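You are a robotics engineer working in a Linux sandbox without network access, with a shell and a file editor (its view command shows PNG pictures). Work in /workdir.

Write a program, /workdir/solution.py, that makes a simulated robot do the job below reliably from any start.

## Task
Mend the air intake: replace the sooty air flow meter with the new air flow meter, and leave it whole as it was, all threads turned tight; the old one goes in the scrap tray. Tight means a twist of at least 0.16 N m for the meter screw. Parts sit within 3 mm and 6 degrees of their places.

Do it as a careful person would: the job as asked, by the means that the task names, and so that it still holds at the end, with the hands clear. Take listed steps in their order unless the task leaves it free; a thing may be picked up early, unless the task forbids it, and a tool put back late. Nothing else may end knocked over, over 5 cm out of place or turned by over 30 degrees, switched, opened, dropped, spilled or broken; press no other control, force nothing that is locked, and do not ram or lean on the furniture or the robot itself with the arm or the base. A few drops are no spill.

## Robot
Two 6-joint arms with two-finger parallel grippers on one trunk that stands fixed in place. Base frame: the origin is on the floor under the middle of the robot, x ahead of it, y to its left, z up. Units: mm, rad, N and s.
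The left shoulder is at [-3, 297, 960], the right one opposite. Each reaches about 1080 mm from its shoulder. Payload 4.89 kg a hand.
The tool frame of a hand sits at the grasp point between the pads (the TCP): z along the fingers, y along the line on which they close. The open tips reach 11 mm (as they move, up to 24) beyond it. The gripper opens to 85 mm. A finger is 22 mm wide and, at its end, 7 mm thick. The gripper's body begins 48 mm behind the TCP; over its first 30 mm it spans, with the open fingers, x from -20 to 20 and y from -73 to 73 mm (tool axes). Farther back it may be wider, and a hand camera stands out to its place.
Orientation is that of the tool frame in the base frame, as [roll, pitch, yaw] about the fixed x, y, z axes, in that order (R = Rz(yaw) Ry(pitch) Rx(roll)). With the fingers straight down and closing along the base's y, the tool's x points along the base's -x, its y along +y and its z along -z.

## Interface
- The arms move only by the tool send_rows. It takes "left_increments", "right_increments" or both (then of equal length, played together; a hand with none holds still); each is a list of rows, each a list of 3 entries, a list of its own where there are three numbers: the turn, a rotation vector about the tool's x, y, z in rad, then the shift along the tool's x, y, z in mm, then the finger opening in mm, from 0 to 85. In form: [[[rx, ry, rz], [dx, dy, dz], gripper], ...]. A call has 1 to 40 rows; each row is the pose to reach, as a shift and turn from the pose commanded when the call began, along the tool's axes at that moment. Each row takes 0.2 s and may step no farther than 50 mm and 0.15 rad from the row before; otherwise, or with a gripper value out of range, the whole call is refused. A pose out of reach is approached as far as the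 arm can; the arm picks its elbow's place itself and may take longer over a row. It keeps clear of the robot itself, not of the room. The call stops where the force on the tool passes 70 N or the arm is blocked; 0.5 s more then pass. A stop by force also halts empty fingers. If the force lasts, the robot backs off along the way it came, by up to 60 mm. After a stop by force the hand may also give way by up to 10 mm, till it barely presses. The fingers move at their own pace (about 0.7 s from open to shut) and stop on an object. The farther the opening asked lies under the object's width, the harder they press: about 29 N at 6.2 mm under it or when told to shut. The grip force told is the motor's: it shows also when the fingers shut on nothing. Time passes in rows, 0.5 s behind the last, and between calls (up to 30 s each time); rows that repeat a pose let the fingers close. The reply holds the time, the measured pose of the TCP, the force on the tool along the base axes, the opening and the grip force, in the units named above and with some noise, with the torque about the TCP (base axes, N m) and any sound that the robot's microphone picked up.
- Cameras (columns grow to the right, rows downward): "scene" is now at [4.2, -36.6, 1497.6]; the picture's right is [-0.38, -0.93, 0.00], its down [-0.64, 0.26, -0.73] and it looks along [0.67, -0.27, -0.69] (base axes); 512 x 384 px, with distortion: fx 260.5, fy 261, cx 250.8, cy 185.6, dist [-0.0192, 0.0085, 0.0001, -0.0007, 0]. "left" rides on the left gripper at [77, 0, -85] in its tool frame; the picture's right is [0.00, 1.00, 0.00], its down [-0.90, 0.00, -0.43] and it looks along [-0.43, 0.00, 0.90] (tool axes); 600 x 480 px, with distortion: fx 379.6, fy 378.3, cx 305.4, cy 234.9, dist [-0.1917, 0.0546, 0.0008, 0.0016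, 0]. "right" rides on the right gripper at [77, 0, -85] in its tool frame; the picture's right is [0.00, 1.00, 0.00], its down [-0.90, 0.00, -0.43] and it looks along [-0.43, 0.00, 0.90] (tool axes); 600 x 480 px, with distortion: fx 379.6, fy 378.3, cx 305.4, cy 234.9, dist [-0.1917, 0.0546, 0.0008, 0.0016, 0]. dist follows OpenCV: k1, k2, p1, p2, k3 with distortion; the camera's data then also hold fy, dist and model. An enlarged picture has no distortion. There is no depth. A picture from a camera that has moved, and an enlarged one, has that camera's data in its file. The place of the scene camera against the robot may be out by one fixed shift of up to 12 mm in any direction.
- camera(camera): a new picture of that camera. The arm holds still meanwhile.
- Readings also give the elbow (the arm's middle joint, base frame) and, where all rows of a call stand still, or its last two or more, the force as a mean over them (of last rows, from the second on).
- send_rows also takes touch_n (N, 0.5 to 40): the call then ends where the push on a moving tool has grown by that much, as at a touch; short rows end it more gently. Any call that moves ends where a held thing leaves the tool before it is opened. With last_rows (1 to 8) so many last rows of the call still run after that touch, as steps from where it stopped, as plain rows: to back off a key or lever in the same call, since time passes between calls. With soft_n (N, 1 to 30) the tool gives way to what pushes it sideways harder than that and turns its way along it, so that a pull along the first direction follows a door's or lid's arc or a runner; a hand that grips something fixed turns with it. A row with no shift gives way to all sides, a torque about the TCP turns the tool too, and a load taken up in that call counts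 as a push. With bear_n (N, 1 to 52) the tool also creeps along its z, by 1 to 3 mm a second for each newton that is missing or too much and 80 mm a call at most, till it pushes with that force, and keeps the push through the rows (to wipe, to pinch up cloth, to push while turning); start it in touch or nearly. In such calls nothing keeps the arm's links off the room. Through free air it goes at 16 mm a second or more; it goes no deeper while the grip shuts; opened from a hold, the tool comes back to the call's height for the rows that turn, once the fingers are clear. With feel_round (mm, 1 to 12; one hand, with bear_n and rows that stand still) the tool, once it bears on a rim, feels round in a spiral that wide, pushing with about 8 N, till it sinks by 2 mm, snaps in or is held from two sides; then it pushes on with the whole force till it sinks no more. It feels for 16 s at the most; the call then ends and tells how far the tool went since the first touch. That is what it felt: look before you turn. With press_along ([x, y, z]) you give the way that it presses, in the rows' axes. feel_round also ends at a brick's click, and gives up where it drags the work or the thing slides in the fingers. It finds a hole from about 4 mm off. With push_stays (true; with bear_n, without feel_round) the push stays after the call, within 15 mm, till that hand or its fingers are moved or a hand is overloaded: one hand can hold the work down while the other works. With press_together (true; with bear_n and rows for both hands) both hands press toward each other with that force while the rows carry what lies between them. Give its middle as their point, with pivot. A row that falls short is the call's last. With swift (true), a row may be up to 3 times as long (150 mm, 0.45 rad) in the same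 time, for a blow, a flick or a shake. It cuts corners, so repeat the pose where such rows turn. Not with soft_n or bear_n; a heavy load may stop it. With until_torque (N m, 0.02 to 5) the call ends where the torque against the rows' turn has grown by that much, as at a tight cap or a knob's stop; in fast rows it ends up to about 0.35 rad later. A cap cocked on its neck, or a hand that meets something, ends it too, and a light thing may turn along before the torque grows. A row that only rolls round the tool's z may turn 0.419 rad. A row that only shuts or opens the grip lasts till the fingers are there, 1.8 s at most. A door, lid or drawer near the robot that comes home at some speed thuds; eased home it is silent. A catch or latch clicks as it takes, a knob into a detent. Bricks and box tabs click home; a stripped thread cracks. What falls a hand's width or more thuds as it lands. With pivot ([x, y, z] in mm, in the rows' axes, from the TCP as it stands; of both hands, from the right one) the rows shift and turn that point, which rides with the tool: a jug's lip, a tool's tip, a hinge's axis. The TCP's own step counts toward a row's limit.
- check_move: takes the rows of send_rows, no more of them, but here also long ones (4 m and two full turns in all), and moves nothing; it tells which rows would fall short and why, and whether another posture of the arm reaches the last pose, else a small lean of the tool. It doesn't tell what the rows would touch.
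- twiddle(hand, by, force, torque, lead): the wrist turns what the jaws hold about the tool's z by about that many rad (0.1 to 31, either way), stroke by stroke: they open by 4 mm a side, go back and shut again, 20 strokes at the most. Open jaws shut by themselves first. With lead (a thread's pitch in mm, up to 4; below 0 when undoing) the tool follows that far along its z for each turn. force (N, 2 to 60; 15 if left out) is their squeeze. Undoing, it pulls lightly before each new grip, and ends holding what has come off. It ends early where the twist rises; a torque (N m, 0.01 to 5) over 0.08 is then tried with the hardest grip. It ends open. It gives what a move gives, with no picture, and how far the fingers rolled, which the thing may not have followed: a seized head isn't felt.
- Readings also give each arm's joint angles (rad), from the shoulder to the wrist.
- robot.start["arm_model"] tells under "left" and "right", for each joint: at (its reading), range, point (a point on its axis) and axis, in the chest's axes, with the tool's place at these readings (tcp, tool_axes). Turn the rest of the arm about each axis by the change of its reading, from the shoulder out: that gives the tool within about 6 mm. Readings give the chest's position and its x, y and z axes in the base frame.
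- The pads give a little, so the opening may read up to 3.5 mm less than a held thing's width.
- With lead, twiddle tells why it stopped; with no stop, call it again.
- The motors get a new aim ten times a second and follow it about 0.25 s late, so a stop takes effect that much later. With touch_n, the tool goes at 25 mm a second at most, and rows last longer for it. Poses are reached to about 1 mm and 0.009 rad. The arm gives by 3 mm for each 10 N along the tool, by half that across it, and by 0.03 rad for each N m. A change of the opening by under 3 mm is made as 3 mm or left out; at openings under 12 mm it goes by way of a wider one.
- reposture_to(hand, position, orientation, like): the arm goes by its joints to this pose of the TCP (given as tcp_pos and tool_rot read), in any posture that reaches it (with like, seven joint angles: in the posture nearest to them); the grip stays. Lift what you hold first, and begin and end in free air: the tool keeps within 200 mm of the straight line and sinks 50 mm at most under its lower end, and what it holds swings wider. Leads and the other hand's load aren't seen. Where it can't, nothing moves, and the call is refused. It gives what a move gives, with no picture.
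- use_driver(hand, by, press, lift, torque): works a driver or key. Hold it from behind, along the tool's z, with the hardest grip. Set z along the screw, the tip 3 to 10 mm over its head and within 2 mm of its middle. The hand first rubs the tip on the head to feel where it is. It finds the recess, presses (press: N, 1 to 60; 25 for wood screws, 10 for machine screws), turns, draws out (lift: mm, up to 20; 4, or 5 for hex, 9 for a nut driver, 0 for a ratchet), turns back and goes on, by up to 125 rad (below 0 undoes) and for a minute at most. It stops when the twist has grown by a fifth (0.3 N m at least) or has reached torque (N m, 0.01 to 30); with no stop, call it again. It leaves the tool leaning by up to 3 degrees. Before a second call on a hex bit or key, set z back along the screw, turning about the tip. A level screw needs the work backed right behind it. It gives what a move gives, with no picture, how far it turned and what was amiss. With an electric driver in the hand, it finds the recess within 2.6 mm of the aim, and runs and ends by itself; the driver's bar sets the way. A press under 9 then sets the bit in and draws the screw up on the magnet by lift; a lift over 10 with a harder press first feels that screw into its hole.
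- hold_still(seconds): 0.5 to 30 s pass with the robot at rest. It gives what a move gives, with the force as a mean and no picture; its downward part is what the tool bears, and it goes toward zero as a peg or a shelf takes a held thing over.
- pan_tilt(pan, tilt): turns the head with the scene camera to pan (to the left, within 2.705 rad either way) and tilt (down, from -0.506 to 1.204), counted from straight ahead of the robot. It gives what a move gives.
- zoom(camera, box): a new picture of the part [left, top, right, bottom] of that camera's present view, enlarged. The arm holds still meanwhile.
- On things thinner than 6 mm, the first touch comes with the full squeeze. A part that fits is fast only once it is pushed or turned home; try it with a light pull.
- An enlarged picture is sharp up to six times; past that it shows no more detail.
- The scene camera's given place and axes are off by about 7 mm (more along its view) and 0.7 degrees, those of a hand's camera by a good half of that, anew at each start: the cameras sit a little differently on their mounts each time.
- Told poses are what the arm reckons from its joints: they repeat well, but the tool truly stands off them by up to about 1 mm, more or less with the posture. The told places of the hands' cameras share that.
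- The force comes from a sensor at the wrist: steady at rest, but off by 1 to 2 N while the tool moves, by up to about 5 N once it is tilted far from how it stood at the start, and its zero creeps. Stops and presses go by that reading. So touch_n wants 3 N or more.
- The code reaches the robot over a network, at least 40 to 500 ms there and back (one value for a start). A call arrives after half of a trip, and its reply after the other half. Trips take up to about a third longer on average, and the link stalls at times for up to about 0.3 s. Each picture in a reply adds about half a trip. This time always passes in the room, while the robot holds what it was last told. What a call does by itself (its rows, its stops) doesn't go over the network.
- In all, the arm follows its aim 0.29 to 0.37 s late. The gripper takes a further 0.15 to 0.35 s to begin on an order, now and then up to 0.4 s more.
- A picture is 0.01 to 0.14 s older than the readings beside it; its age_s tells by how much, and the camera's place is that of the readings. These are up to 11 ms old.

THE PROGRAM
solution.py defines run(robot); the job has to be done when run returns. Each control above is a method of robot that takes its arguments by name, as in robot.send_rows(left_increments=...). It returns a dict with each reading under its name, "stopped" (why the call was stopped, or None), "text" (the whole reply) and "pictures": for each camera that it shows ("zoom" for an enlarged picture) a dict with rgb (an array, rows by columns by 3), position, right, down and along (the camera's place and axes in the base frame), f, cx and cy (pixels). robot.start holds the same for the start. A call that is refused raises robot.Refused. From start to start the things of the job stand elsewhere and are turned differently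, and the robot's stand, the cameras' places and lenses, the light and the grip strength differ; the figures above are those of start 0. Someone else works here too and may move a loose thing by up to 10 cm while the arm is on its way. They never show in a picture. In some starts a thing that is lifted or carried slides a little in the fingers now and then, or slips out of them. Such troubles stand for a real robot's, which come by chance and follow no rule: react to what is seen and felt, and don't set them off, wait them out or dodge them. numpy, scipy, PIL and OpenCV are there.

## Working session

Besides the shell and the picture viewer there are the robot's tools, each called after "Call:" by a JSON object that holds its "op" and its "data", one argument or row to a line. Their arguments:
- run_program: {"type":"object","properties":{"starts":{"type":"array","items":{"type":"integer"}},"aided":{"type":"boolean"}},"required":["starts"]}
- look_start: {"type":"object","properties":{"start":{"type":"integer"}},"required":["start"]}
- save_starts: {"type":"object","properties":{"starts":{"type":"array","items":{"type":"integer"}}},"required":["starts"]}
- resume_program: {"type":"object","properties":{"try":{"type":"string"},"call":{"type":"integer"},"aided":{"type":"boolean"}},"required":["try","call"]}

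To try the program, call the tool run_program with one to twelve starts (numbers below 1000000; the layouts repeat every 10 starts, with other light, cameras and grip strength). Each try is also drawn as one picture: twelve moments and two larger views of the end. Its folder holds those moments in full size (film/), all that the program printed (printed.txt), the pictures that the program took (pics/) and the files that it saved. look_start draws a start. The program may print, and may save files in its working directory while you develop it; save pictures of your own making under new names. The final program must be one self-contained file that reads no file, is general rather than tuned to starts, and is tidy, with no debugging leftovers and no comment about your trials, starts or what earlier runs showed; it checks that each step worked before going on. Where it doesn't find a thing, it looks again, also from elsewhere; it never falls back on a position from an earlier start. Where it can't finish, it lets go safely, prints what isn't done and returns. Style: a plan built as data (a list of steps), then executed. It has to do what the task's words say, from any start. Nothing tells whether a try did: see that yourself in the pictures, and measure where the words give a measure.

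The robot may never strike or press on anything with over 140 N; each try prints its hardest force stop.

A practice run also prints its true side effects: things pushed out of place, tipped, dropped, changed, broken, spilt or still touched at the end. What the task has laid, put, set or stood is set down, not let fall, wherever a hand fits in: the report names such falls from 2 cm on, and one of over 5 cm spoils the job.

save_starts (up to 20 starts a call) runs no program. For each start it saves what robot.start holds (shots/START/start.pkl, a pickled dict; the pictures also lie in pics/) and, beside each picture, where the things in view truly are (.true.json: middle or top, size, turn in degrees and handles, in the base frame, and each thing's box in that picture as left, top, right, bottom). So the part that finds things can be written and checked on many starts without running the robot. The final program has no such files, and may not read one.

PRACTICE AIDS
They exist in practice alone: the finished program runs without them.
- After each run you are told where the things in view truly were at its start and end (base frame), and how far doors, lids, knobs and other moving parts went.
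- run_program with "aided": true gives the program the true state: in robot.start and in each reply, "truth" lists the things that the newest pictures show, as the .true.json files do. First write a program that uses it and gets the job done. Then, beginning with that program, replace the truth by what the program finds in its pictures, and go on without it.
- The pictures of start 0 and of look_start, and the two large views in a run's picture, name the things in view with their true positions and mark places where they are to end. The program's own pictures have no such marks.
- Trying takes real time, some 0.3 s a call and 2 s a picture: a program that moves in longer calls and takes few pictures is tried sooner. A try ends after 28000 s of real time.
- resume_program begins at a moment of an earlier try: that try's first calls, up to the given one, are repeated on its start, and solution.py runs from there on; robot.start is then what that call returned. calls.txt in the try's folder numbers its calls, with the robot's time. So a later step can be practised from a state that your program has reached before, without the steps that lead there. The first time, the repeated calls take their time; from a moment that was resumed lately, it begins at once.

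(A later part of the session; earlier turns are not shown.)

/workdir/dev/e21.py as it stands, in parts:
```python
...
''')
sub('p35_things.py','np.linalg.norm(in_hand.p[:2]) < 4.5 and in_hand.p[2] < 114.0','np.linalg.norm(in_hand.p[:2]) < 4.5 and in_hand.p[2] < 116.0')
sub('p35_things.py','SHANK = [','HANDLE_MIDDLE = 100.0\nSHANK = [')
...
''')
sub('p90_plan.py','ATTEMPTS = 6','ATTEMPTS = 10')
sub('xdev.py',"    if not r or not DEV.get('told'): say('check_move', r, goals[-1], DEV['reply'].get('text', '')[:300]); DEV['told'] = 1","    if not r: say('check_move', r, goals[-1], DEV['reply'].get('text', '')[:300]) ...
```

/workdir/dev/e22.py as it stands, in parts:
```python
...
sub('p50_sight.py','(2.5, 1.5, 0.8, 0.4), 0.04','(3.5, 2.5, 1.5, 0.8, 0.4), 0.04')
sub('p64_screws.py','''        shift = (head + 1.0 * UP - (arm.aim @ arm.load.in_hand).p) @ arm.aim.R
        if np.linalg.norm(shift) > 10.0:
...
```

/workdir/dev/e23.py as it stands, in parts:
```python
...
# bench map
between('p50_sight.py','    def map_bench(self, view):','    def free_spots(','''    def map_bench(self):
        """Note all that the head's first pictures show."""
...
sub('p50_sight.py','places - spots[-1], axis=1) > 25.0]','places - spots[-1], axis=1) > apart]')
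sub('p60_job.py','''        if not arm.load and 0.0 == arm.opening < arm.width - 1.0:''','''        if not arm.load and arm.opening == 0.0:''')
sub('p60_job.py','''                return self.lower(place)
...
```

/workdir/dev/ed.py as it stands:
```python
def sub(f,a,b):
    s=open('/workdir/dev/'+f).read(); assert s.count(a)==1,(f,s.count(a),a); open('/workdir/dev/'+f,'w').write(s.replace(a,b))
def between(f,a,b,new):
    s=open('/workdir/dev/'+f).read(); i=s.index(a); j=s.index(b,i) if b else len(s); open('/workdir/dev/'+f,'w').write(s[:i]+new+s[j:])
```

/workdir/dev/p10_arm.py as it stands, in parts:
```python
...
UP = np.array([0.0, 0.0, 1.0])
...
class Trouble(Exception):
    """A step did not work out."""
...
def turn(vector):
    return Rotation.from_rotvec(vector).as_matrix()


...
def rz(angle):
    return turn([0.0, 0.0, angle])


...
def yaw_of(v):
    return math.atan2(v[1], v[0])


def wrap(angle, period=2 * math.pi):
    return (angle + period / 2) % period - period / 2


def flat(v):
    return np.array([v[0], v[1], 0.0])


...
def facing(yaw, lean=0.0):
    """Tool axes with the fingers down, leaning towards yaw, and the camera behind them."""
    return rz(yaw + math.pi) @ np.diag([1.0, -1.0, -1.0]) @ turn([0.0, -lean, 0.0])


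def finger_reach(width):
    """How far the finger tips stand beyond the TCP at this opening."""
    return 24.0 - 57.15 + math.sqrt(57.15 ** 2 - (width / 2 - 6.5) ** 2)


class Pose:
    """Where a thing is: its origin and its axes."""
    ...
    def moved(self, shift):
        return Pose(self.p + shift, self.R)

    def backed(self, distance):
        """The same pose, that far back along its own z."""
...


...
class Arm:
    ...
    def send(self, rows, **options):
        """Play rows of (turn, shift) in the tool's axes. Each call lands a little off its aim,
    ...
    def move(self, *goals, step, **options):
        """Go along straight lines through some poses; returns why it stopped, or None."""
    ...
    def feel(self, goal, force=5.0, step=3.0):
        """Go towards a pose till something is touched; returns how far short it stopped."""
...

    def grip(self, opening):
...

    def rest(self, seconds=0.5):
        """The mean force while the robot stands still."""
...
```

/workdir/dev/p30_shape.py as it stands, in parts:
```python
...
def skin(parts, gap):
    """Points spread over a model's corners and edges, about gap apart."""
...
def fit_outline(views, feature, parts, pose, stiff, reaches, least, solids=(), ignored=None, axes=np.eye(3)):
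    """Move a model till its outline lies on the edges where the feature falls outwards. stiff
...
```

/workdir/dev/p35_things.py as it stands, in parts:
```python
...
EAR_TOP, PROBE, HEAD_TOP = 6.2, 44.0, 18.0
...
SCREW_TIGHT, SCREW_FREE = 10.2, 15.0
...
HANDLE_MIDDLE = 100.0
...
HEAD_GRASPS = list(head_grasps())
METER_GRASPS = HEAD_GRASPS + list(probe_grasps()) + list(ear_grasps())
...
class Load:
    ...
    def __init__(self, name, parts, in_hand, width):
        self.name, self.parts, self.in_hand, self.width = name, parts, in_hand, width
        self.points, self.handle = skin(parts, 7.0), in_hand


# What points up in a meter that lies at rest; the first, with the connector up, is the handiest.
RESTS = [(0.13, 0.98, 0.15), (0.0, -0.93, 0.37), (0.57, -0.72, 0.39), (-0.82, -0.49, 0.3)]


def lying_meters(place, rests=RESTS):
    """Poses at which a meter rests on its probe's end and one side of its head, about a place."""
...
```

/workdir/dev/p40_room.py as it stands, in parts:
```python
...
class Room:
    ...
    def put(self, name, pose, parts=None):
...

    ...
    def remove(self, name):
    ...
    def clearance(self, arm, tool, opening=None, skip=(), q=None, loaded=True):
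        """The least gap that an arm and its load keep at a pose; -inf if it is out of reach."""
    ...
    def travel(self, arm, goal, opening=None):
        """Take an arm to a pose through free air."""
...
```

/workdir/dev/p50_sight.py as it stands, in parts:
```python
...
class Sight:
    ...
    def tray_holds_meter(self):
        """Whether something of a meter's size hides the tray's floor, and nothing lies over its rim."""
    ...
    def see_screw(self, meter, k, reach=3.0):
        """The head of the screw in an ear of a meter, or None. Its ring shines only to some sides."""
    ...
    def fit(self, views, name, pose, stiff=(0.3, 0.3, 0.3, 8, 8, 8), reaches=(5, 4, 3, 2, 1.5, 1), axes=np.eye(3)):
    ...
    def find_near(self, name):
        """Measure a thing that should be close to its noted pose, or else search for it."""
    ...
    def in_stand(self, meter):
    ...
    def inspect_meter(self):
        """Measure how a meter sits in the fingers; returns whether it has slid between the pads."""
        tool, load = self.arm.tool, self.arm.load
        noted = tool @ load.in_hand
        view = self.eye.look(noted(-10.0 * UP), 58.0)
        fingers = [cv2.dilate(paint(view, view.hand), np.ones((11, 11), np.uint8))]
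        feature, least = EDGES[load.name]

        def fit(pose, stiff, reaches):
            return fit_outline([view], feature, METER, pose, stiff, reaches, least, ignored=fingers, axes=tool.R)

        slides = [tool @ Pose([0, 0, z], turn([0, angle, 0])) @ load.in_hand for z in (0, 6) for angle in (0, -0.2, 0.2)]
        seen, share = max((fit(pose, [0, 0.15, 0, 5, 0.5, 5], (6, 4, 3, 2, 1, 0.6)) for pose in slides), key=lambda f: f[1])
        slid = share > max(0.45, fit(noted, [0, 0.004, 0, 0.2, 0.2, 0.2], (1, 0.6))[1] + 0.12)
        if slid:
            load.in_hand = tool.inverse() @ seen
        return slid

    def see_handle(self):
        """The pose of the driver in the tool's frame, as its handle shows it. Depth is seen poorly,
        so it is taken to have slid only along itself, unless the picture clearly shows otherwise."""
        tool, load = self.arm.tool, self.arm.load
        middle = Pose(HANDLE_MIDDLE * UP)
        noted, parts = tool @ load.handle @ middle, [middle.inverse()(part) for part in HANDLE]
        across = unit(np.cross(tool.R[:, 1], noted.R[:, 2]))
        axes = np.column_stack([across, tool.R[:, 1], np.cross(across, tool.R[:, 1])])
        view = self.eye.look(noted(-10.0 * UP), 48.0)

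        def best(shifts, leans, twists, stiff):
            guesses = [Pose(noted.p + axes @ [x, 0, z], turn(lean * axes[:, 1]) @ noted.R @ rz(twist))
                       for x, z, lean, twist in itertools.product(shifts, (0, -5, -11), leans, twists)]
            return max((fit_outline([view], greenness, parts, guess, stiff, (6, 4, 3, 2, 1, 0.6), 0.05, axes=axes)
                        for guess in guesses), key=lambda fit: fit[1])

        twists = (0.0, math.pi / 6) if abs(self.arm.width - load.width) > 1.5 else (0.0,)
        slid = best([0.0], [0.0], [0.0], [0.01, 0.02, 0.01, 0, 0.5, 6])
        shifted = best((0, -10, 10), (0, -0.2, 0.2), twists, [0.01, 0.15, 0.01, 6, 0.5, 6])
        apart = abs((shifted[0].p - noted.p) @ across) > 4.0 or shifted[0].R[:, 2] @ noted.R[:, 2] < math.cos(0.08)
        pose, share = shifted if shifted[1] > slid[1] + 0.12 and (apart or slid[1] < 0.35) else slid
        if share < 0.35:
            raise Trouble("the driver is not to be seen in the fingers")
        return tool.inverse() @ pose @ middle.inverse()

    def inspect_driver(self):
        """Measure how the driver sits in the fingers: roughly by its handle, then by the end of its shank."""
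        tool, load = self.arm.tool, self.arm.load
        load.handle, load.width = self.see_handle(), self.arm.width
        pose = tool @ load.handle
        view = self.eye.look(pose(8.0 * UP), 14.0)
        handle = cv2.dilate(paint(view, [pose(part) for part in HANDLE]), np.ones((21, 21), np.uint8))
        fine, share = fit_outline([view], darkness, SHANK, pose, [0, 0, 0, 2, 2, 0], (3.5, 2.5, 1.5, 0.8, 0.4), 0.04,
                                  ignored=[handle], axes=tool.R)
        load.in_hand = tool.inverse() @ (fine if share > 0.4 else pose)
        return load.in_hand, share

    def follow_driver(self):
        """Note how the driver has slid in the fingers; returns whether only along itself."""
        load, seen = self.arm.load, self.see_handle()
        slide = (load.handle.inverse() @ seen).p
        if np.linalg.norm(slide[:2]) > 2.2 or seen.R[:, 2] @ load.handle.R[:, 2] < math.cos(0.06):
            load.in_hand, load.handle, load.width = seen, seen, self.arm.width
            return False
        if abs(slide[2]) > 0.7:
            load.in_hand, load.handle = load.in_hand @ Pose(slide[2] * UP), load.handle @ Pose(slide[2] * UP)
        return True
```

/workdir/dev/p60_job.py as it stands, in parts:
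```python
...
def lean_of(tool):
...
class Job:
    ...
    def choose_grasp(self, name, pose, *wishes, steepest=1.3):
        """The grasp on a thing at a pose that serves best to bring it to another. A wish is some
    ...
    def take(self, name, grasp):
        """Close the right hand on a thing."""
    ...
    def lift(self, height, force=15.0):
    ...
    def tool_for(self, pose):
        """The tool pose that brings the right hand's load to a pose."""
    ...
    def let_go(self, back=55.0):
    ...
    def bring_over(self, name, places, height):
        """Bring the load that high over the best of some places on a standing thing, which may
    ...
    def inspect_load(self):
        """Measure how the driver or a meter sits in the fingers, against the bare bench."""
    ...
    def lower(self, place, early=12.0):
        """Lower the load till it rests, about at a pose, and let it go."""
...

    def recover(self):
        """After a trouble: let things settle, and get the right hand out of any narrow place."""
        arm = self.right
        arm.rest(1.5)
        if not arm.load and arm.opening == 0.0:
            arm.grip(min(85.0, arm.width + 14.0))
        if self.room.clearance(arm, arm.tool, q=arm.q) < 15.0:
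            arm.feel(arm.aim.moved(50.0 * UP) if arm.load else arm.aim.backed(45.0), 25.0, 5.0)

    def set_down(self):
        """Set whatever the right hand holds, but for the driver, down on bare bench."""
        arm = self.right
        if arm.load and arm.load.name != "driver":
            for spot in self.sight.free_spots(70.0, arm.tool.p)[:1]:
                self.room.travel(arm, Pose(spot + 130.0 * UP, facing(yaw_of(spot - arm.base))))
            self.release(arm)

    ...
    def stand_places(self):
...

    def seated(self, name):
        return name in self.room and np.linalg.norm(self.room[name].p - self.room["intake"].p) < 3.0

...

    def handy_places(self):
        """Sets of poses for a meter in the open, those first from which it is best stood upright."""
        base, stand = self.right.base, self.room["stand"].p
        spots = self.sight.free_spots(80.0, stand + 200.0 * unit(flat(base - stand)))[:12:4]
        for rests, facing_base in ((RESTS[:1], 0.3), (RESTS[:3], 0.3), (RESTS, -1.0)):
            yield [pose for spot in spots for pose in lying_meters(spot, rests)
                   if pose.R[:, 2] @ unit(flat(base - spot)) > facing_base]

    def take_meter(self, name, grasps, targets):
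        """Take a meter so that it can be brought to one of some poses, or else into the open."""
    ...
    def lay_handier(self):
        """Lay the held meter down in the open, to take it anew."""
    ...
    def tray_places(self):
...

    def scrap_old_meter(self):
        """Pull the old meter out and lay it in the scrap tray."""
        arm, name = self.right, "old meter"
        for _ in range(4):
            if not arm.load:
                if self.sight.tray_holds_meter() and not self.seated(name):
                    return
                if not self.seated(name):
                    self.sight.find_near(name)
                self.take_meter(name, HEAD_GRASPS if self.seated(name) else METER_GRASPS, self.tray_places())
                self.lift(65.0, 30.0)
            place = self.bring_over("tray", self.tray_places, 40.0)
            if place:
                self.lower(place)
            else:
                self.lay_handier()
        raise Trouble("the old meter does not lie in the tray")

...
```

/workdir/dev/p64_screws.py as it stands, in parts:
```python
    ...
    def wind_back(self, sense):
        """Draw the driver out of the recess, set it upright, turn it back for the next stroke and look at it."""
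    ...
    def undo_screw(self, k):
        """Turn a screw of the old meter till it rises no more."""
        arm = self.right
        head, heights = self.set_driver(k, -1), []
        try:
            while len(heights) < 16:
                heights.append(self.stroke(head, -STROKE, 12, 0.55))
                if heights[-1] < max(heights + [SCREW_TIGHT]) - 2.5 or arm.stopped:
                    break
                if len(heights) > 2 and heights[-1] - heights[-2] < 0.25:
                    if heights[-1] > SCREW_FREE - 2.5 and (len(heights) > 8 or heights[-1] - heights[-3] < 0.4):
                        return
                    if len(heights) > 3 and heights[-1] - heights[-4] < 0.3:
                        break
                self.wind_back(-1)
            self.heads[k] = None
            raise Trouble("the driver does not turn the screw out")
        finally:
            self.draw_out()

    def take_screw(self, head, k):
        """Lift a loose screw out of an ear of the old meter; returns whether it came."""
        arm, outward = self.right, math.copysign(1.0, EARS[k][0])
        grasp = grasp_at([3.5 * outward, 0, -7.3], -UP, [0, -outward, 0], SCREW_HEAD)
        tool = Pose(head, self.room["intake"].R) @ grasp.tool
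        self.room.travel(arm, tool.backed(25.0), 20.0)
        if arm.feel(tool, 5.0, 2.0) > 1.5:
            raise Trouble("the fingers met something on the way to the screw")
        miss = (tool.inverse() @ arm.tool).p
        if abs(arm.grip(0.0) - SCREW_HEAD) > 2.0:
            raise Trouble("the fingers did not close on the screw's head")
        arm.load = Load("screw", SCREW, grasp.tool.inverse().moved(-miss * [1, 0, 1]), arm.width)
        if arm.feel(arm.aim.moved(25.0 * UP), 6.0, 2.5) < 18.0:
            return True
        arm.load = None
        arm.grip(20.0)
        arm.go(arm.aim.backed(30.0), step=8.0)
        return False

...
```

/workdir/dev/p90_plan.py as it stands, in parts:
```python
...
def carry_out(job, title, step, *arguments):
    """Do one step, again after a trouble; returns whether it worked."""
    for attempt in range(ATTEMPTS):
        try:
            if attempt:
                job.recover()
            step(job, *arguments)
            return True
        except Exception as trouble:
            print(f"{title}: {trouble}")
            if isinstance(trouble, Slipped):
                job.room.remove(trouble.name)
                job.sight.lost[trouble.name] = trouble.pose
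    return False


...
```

View /workdir/pics/m.png

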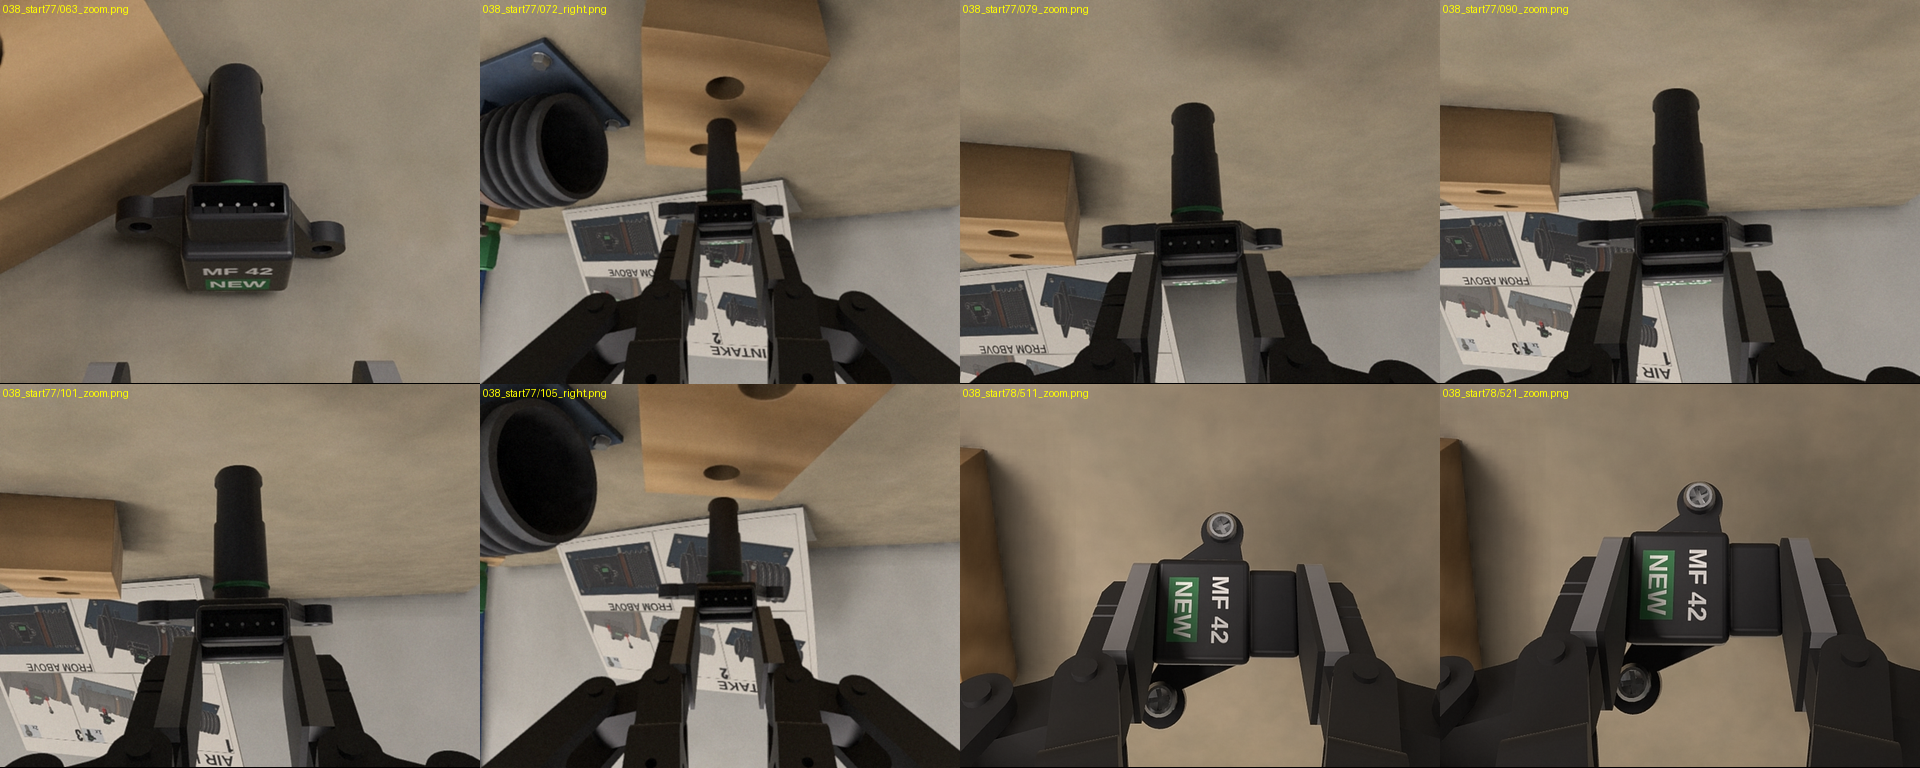

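```bash
cd /workdir/dev; cat > e24.py <<'E'
from ed import *
# recovery
between('p60_job.py','    def recover(self):','    def set_down(self):','''    def lose(self, name, pose):
        """Note that a thing has slipped out; a meter over the intake's bore has most likely sunk into it."""
        self.room.remove(name)
        self.sight.lost[name] = pose
        if name.endswith("meter") and self.in_bore(pose):
            self.room.put(name, self.room["intake"].moved(5.0 * UP))

    def recover(self):
        """After a trouble: let things settle, and get the right hand out of any narrow place."""
        arm = self.right
        arm.rest(1.5)
        if not arm.load and arm.opening == 0.0:
            arm.grip(min(85.0, arm.width + 14.0))
        if self.room.clearance(arm, arm.tool, q=arm.q) > 15.0:
            return
        if not arm.load:
            arm.feel(arm.aim.backed(45.0), 25.0, 5.0)
        elif arm.feel(arm.aim.moved(60.0 * UP), 35.0, 5.0) > 15.0 and arm.stopped:
            if not arm.load.name.endswith("meter"):
                raise Trouble(f"the {arm.load.name} is stuck")
            self.let_go()

''')
sub('p90_plan.py','''                job.room.remove(trouble.name)
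                job.sight.lost[trouble.name] = trouble.pose
''','''                job.lose(trouble.name, trouble.pose)
''')
between('p60_job.py','    def seated(self, name):','    def handy_places(self):','''    def in_bore(self, meter):
        off = meter.p - self.room["intake"].p
        return np.linalg.norm(flat(off)) < 3.0 and off[2] < PROBE + 25.0

    def seated(self, name):
        return name in self.room and self.in_bore(self.room[name])

    def stand_new_meter(self):
        """Stand the new meter upright in a hole of the meter stand."""
        arm, name = self.right, "new meter"
        for _ in range(5):
            if arm.load:
                self.lay_handier()
            if self.sight.in_stand(self.sight.find_near(name)):
                return
            self.take_meter(name, HEAD_GRASPS, self.stand_places())
            self.lift(65.0)
            place = self.bring_over("stand", self.stand_places, PROBE + 16.0)
            if place and abs(arm.width - arm.load.width) < 1.5:
                self.lower(place, 4.0)
        raise Trouble("the new meter does not stand in the stand")

''')
between('p60_job.py','    def scrap_old_meter(self):',None,'''    def press_home(self, name):
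        """Press with shut fingers on the meter in the intake; their height tells whether it is home."""
        arm, seat = self.right, self.room["intake"]
        tool = Pose(seat((HEAD_TOP + finger_reach(0.0)) * UP), facing(yaw_of(seat.p - arm.base)))
        self.room.travel(arm, tool.moved(50.0 * UP), 0.0)
        arm.feel(tool.moved(-14.0 * UP), 6.0, 4.0)
        if -4.0 < arm.tool.p[2] - tool.p[2] < 25.0:
            arm.send([(np.zeros(3), np.zeros(3))] * 10, bear_n=30.0)
        high = arm.tool.p[2] - tool.p[2]
        arm.move(tool.moved(50.0 * UP), step=12.0)
        arm.grip(50.0)
        if not -4.0 < high < 25.0:
            self.room.remove(name)
            self.sight.lost[name] = seat
        if abs(high) > 2.5:
            raise Trouble(f"the {name} does not sit in the intake")
        self.room.put(name, seat)

    def scrap_old_meter(self):
        """Pull the old meter out and lay it in the scrap tray."""
        arm, name = self.right, "old meter"
        for _ in range(4):
            if not arm.load:
                if self.sight.tray_holds_meter() and name in self.room and not self.seated(name):
                    return
                if not self.seated(name):
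                    self.sight.find_near(name)
                elif self.room[name].p[2] > self.room["intake"].p[2] + 1.0:
                    self.press_home(name)
                self.take_meter(name, HEAD_GRASPS if self.seated(name) else METER_GRASPS, self.tray_places())
                self.lift(65.0, 30.0)
            place = self.bring_over("tray", self.tray_places, 40.0)
            if place:
                self.lower(place, 20.0)
            else:
                self.lay_handier()
        raise Trouble("the old meter does not lie in the tray")

    def fit_new_meter(self):
        """Take the new meter, with the screws in its ears, from the stand and push it home in the intake."""
        arm, name, seat = self.right, "new meter", self.room["intake"]
        if not self.seated(name):
            if arm.load:
                self.inspect_load()
            else:
                self.stand_new_meter()
                upright = [grasp for grasp in HEAD_GRASPS if grasp.width > 35.0 and lean_of(grasp.tool) < 0.1]
                self.take(name, self.choose_grasp(name, self.room[name], (upright, [seat])))
                self.lift(70.0)
            self.room.travel(arm, self.tool_for(seat.moved((PROBE + 20.0) * UP)))
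            if arm.feel(self.tool_for(seat.moved((PROBE - 14.0) * UP)), 6.0, 2.0) > 3.0:
                raise Trouble("the new meter does not go into the intake")
            arm.feel(self.tool_for(seat.moved(-9.0 * UP)), 35.0, 2.0)
            self.let_go()
        self.press_home(name)
        self.heads = [self.sight.see_screw(seat, k) for k in range(2)]
        if any(head is None for head in self.heads):
            raise Trouble("a screw is missing from the new meter")
''')
# driver's flats
sub('p50_sight.py','''        tool, load = self.arm.tool, self.arm.load
        middle = Pose(HANDLE_MIDDLE * UP)
''','''        tool, load = self.arm.tool, self.arm.load
        load.square_handle(self.arm.width)
        middle = Pose(HANDLE_MIDDLE * UP)
''')
between('p50_sight.py','        def best(shifts, leans, twists, stiff):','        apart = abs(','''        def best(shifts, leans, stiff):
            guesses = [Pose(noted.p + axes @ [x, 0, z], turn(lean * axes[:, 1]) @ noted.R)
                       for x, z, lean in itertools.product(shifts, (0, -5, -11), leans)]
            return max((fit_outline([view], greenness, parts, guess, stiff, (6, 4, 3, 2, 1, 0.6), 0.05, axes=axes)
                        for guess in guesses), key=lambda fit: fit[1])

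        slid = best([0.0], [0.0], [0.01, 0.02, 0.01, 0, 0.5, 6])
        shifted = best((0, -10, 10), (0, -0.2, 0.2), [0.01, 0.15, 0.01, 6, 0.5, 6])
''')
sub('p35_things.py','''        self.points, self.handle = skin(parts, 7.0), in_hand
''','''        self.points, self.handle = skin(parts, 7.0), in_hand

    def square_handle(self, width):
        """The opening tells whether the pads lie on the flats of the driver's handle or on its edges."""
        off = yaw_of(self.handle.R[1]) - (math.pi / 2 if width < 29.0 else 0.0)
        twist = Pose(np.zeros(3), rz(wrap(off, math.pi / 3)))
        self.in_hand, self.handle, self.width = self.in_hand @ twist, self.handle @ twist, width
''')
sub('p50_sight.py','load.handle, load.width = self.see_handle(), self.arm.width\n        pose','load.handle = self.see_handle()\n        pose')
sub('p50_sight.py','load.in_hand, load.handle, load.width = seen, seen, self.arm.width','load.in_hand = load.handle = seen')
# screws
between('p64_screws.py','''                if heights[-1] < max(heights + [SCREW_TIGHT]) - 2.5 or arm.stopped:''','''                self.wind_back(-1)''','''                high, stays = heights[-1] > SCREW_FREE - 2.5, len(heights) > 2 and heights[-1] - heights[-2] < 0.25
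                if high and (arm.stopped or len(heights) > 8 and (stays or heights[-1] - heights[0] > 4.0)):
                    return
                if high and stays and abs(heights[-1] - heights[-3]) < 0.4:
                    return
                if arm.stopped or heights[-1] < max(heights + [SCREW_TIGHT]) - 2.5:
                    break
                if stays and len(heights) > 3 and heights[-1] - heights[-4] < 0.3:
                    break
''')
sub('p64_screws.py','if arm.feel(arm.aim.moved(25.0 * UP), 6.0, 2.5) < 18.0:','if arm.feel(arm.aim.moved(25.0 * UP), 15.0, 2.5) < 6.0:')
E
python3 e24.py; sed -n '/def undo_screw/,/def take_screw/p' p64_screws.py; grep -n "def take_meter" -A12 p60_job.py
```

```text
    def undo_screw(self, k):
        """Turn a screw of the old meter till it rises no more."""
        arm = self.right
        head, heights = self.set_driver(k, -1), []
        try:
            while len(heights) < 16:
                heights.append(self.stroke(head, -STROKE, 12, 0.55))
                high, stays = heights[-1] > SCREW_FREE - 2.5, len(heights) > 2 and heights[-1] - heights[-2] < 0.25
                if high and (arm.stopped or len(heights) > 8 and (stays or heights[-1] - heights[0] > 4.0)):
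                    return
                if high and stays and abs(heights[-1] - heights[-3]) < 0.4:
                    return
                if arm.stopped or heights[-1] < max(heights + [SCREW_TIGHT]) - 2.5:
                    break
                if stays and len(heights) > 3 and heights[-1] - heights[-4] < 0.3:
                    break
                self.wind_back(-1)
            self.heads[k] = None
            raise Trouble("the driver does not turn the screw out")
        finally:
            self.draw_out()

    def take_screw(self, head, k):
261:    def take_meter(self, name, grasps, targets):
262-        """Take a meter so that it can be brought to one of some poses, or else into the open."""
263-        handy = [(METER_GRASPS, places) for places in self.handy_places()]
264-        try:
265-            self.take(name, self.choose_grasp(name, self.room[name], (grasps, targets), *handy))
266-        except Cramped:
267-            if not self.seated(name):
268-                self.nudge(name)
269-            raise
270-
271-    def lay_handier(self):
272-        """Lay the held meter down in the open, to take it anew."""
273-        for places in self.handy_places():
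```

```bash
cd /workdir/dev; ls; wc -l p*.py; cat e24.py | head -300
```

```text
base.py
brief.sh
build.py
e1.py
e10.py
e11.py
e12.py
e13.py
e14.py
e15.py
e16.py
e17.py
e18.py
e19.py
e2.py
e20.py
e21.py
e22.py
e23.py
e24.py
e3.py
e4.py
e5.py
e6.py
e7.py
e8.py
e9.py
ed.py
kin2.py
kin_test.py
lib.py
mont.py
mount16.npy
mount2.npy
mount20.npy
mount21.npy
mount22.npy
mount23.npy
mount24.npy
mount25.npy
mount26.npy
mount27.npy
mount28.npy
mount29.npy
mount4.npy
mount5.npy
old
p00_head.py
p10_arm.py
p20_view.py
p25_eye.py
p30_shape.py
p35_things.py
p40_room.py
p50_sight.py
p60_job.py
p62_driver.py
p64_screws.py
p90_plan.py
pic_at.py
pose_029_start42.pkl
pose_029_start43.pkl
show.sh
t1.py
t10.py
t11.py
t12.py
t13.py
t14.py
t15.py
t16.py
t17.py
t18.py
t19.py
t2.py
t20.py
t21.py
t22.py
t23.py
t24.py
t25.py
t26.py
t27.py
t28.py
t29.py
t3.py
t30.py
t31.py
t32.py
t33.py
t4.py
t5.py
t6.py
t7.py
t8.py
t9.py
triples.pkl
x1.py
x2.py
x3.py
x4.py
x5.py
x6.py
xdev.py
xtra.py
    12 p00_head.py
   306 p10_arm.py
   192 p20_view.py
    41 p25_eye.py
   280 p30_shape.py
   152 p35_things.py
   174 p40_room.py
   436 p50_sight.py
   340 p60_job.py
   130 p62_driver.py
   173 p64_screws.py
    50 p90_plan.py
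     8 pic_at.py
  2294 total
from ed import *
# recovery
between('p60_job.py','    def recover(self):','    def set_down(self):','''    def lose(self, name, pose):
        """Note that a thing has slipped out; a meter over the intake's bore has most likely sunk into it."""
        self.room.remove(name)
        self.sight.lost[name] = pose
        if name.endswith("meter") and self.in_bore(pose):
            self.room.put(name, self.room["intake"].moved(5.0 * UP))

    def recover(self):
        """After a trouble: let things settle, and get the right hand out of any narrow place."""
        arm = self.right
        arm.rest(1.5)
        if not arm.load and arm.opening == 0.0:
            arm.grip(min(85.0, arm.width + 14.0))
        if self.room.clearance(arm, arm.tool, q=arm.q) > 15.0:
            return
        if not arm.load:
            arm.feel(arm.aim.backed(45.0), 25.0, 5.0)
        elif arm.feel(arm.aim.moved(60.0 * UP), 35.0, 5.0) > 15.0 and arm.stopped:
            if not arm.load.name.endswith("meter"):
                raise Trouble(f"the {arm.load.name} is stuck")
            self.let_go()

''')
sub('p90_plan.py','''                job.room.remove(trouble.name)
                job.sight.lost[trouble.name] = trouble.pose
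''','''                job.lose(trouble.name, trouble.pose)
''')
between('p60_job.py','    def seated(self, name):','    def handy_places(self):','''    def in_bore(self, meter):
        off = meter.p - self.room["intake"].p
        return np.linalg.norm(flat(off)) < 3.0 and off[2] < PROBE + 25.0

    def seated(self, name):
        return name in self.room and self.in_bore(self.room[name])

    def stand_new_meter(self):
        """Stand the new meter upright in a hole of the meter stand."""
        arm, name = self.right, "new meter"
        for _ in range(5):
            if arm.load:
                self.lay_handier()
            if self.sight.in_stand(self.sight.find_near(name)):
                return
            self.take_meter(name, HEAD_GRASPS, self.stand_places())
            self.lift(65.0)
            place = self.bring_over("stand", self.stand_places, PROBE + 16.0)
            if place and abs(arm.width - arm.load.width) < 1.5:
                self.lower(place, 4.0)
        raise Trouble("the new meter does not stand in the stand")

''')
between('p60_job.py','    def scrap_old_meter(self):',None,'''    def press_home(self, name):
        """Press with shut fingers on the meter in the intake; their height tells whether it is home."""
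        arm, seat = self.right, self.room["intake"]
        tool = Pose(seat((HEAD_TOP + finger_reach(0.0)) * UP), facing(yaw_of(seat.p - arm.base)))
        self.room.travel(arm, tool.moved(50.0 * UP), 0.0)
        arm.feel(tool.moved(-14.0 * UP), 6.0, 4.0)
        if -4.0 < arm.tool.p[2] - tool.p[2] < 25.0:
            arm.send([(np.zeros(3), np.zeros(3))] * 10, bear_n=30.0)
        high = arm.tool.p[2] - tool.p[2]
        arm.move(tool.moved(50.0 * UP), step=12.0)
        arm.grip(50.0)
        if not -4.0 < high < 25.0:
            self.room.remove(name)
            self.sight.lost[name] = seat
        if abs(high) > 2.5:
            raise Trouble(f"the {name} does not sit in the intake")
        self.room.put(name, seat)

    def scrap_old_meter(self):
        """Pull the old meter out and lay it in the scrap tray."""
        arm, name = self.right, "old meter"
        for _ in range(4):
            if not arm.load:
                if self.sight.tray_holds_meter() and name in self.room and not self.seated(name):
                    return
                if not self.seated(name):
                    self.sight.find_near(name)
                elif self.room[name].p[2] > self.room["intake"].p[2] + 1.0:
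                    self.press_home(name)
                self.take_meter(name, HEAD_GRASPS if self.seated(name) else METER_GRASPS, self.tray_places())
                self.lift(65.0, 30.0)
            place = self.bring_over("tray", self.tray_places, 40.0)
            if place:
                self.lower(place, 20.0)
            else:
                self.lay_handier()
        raise Trouble("the old meter does not lie in the tray")

    def fit_new_meter(self):
        """Take the new meter, with the screws in its ears, from the stand and push it home in the intake."""
        arm, name, seat = self.right, "new meter", self.room["intake"]
        if not self.seated(name):
            if arm.load:
                self.inspect_load()
            else:
                self.stand_new_meter()
                upright = [grasp for grasp in HEAD_GRASPS if grasp.width > 35.0 and lean_of(grasp.tool) < 0.1]
                self.take(name, self.choose_grasp(name, self.room[name], (upright, [seat])))
                self.lift(70.0)
            self.room.travel(arm, self.tool_for(seat.moved((PROBE + 20.0) * UP)))
            if arm.feel(self.tool_for(seat.moved((PROBE - 14.0) * UP)), 6.0, 2.0) > 3.0:
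                raise Trouble("the new meter does not go into the intake")
            arm.feel(self.tool_for(seat.moved(-9.0 * UP)), 35.0, 2.0)
            self.let_go()
        self.press_home(name)
        self.heads = [self.sight.see_screw(seat, k) for k in range(2)]
        if any(head is None for head in self.heads):
            raise Trouble("a screw is missing from the new meter")
''')
# driver's flats
sub('p50_sight.py','''        tool, load = self.arm.tool, self.arm.load
        middle = Pose(HANDLE_MIDDLE * UP)
''','''        tool, load = self.arm.tool, self.arm.load
        load.square_handle(self.arm.width)
        middle = Pose(HANDLE_MIDDLE * UP)
''')
between('p50_sight.py','        def best(shifts, leans, twists, stiff):','        apart = abs(','''        def best(shifts, leans, stiff):
            guesses = [Pose(noted.p + axes @ [x, 0, z], turn(lean * axes[:, 1]) @ noted.R)
                       for x, z, lean in itertools.product(shifts, (0, -5, -11), leans)]
            return max((fit_outline([view], greenness, parts, guess, stiff, (6, 4, 3, 2, 1, 0.6), 0.05, axes=axes)
                        for guess in guesses), key=lambda fit: fit[1])

        slid = best([0.0], [0.0], [0.01, 0.02, 0.01, 0, 0.5, 6])
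        shifted = best((0, -10, 10), (0, -0.2, 0.2), [0.01, 0.15, 0.01, 6, 0.5, 6])
''')
sub('p35_things.py','''        self.points, self.handle = skin(parts, 7.0), in_hand
''','''        self.points, self.handle = skin(parts, 7.0), in_hand

    def square_handle(self, width):
        """The opening tells whether the pads lie on the flats of the driver's handle or on its edges."""
        off = yaw_of(self.handle.R[1]) - (math.pi / 2 if width < 29.0 else 0.0)
        twist = Pose(np.zeros(3), rz(wrap(off, math.pi / 3)))
        self.in_hand, self.handle, self.width = self.in_hand @ twist, self.handle @ twist, width
''')
sub('p50_sight.py','load.handle, load.width = self.see_handle(), self.arm.width\n        pose','load.handle = self.see_handle()\n        pose')
sub('p50_sight.py','load.in_hand, load.handle, load.width = seen, seen, self.arm.width','load.in_hand = load.handle = seen')
# screws
between('p64_screws.py','''                if heights[-1] < max(heights + [SCREW_TIGHT]) - 2.5 or arm.stopped:''','''                self.wind_back(-1)''','''                high, stays = heights[-1] > SCREW_FREE - 2.5, len(heights) > 2 and heights[-1] - heights[-2] < 0.25
                if high and (arm.stopped or len(heights) > 8 and (stays or heights[-1] - heights[0] > 4.0)):
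                    return
                if high and stays and abs(heights[-1] - heights[-3]) < 0.4:
                    return
                if arm.stopped or heights[-1] < max(heights + [SCREW_TIGHT]) - 2.5:
                    break
                if stays and len(heights) > 3 and heights[-1] - heights[-4] < 0.3:
                    break
''')
sub('p64_screws.py','if arm.feel(arm.aim.moved(25.0 * UP), 6.0, 2.5) < 18.0:','if arm.feel(arm.aim.moved(25.0 * UP), 15.0, 2.5) < 6.0:')
```

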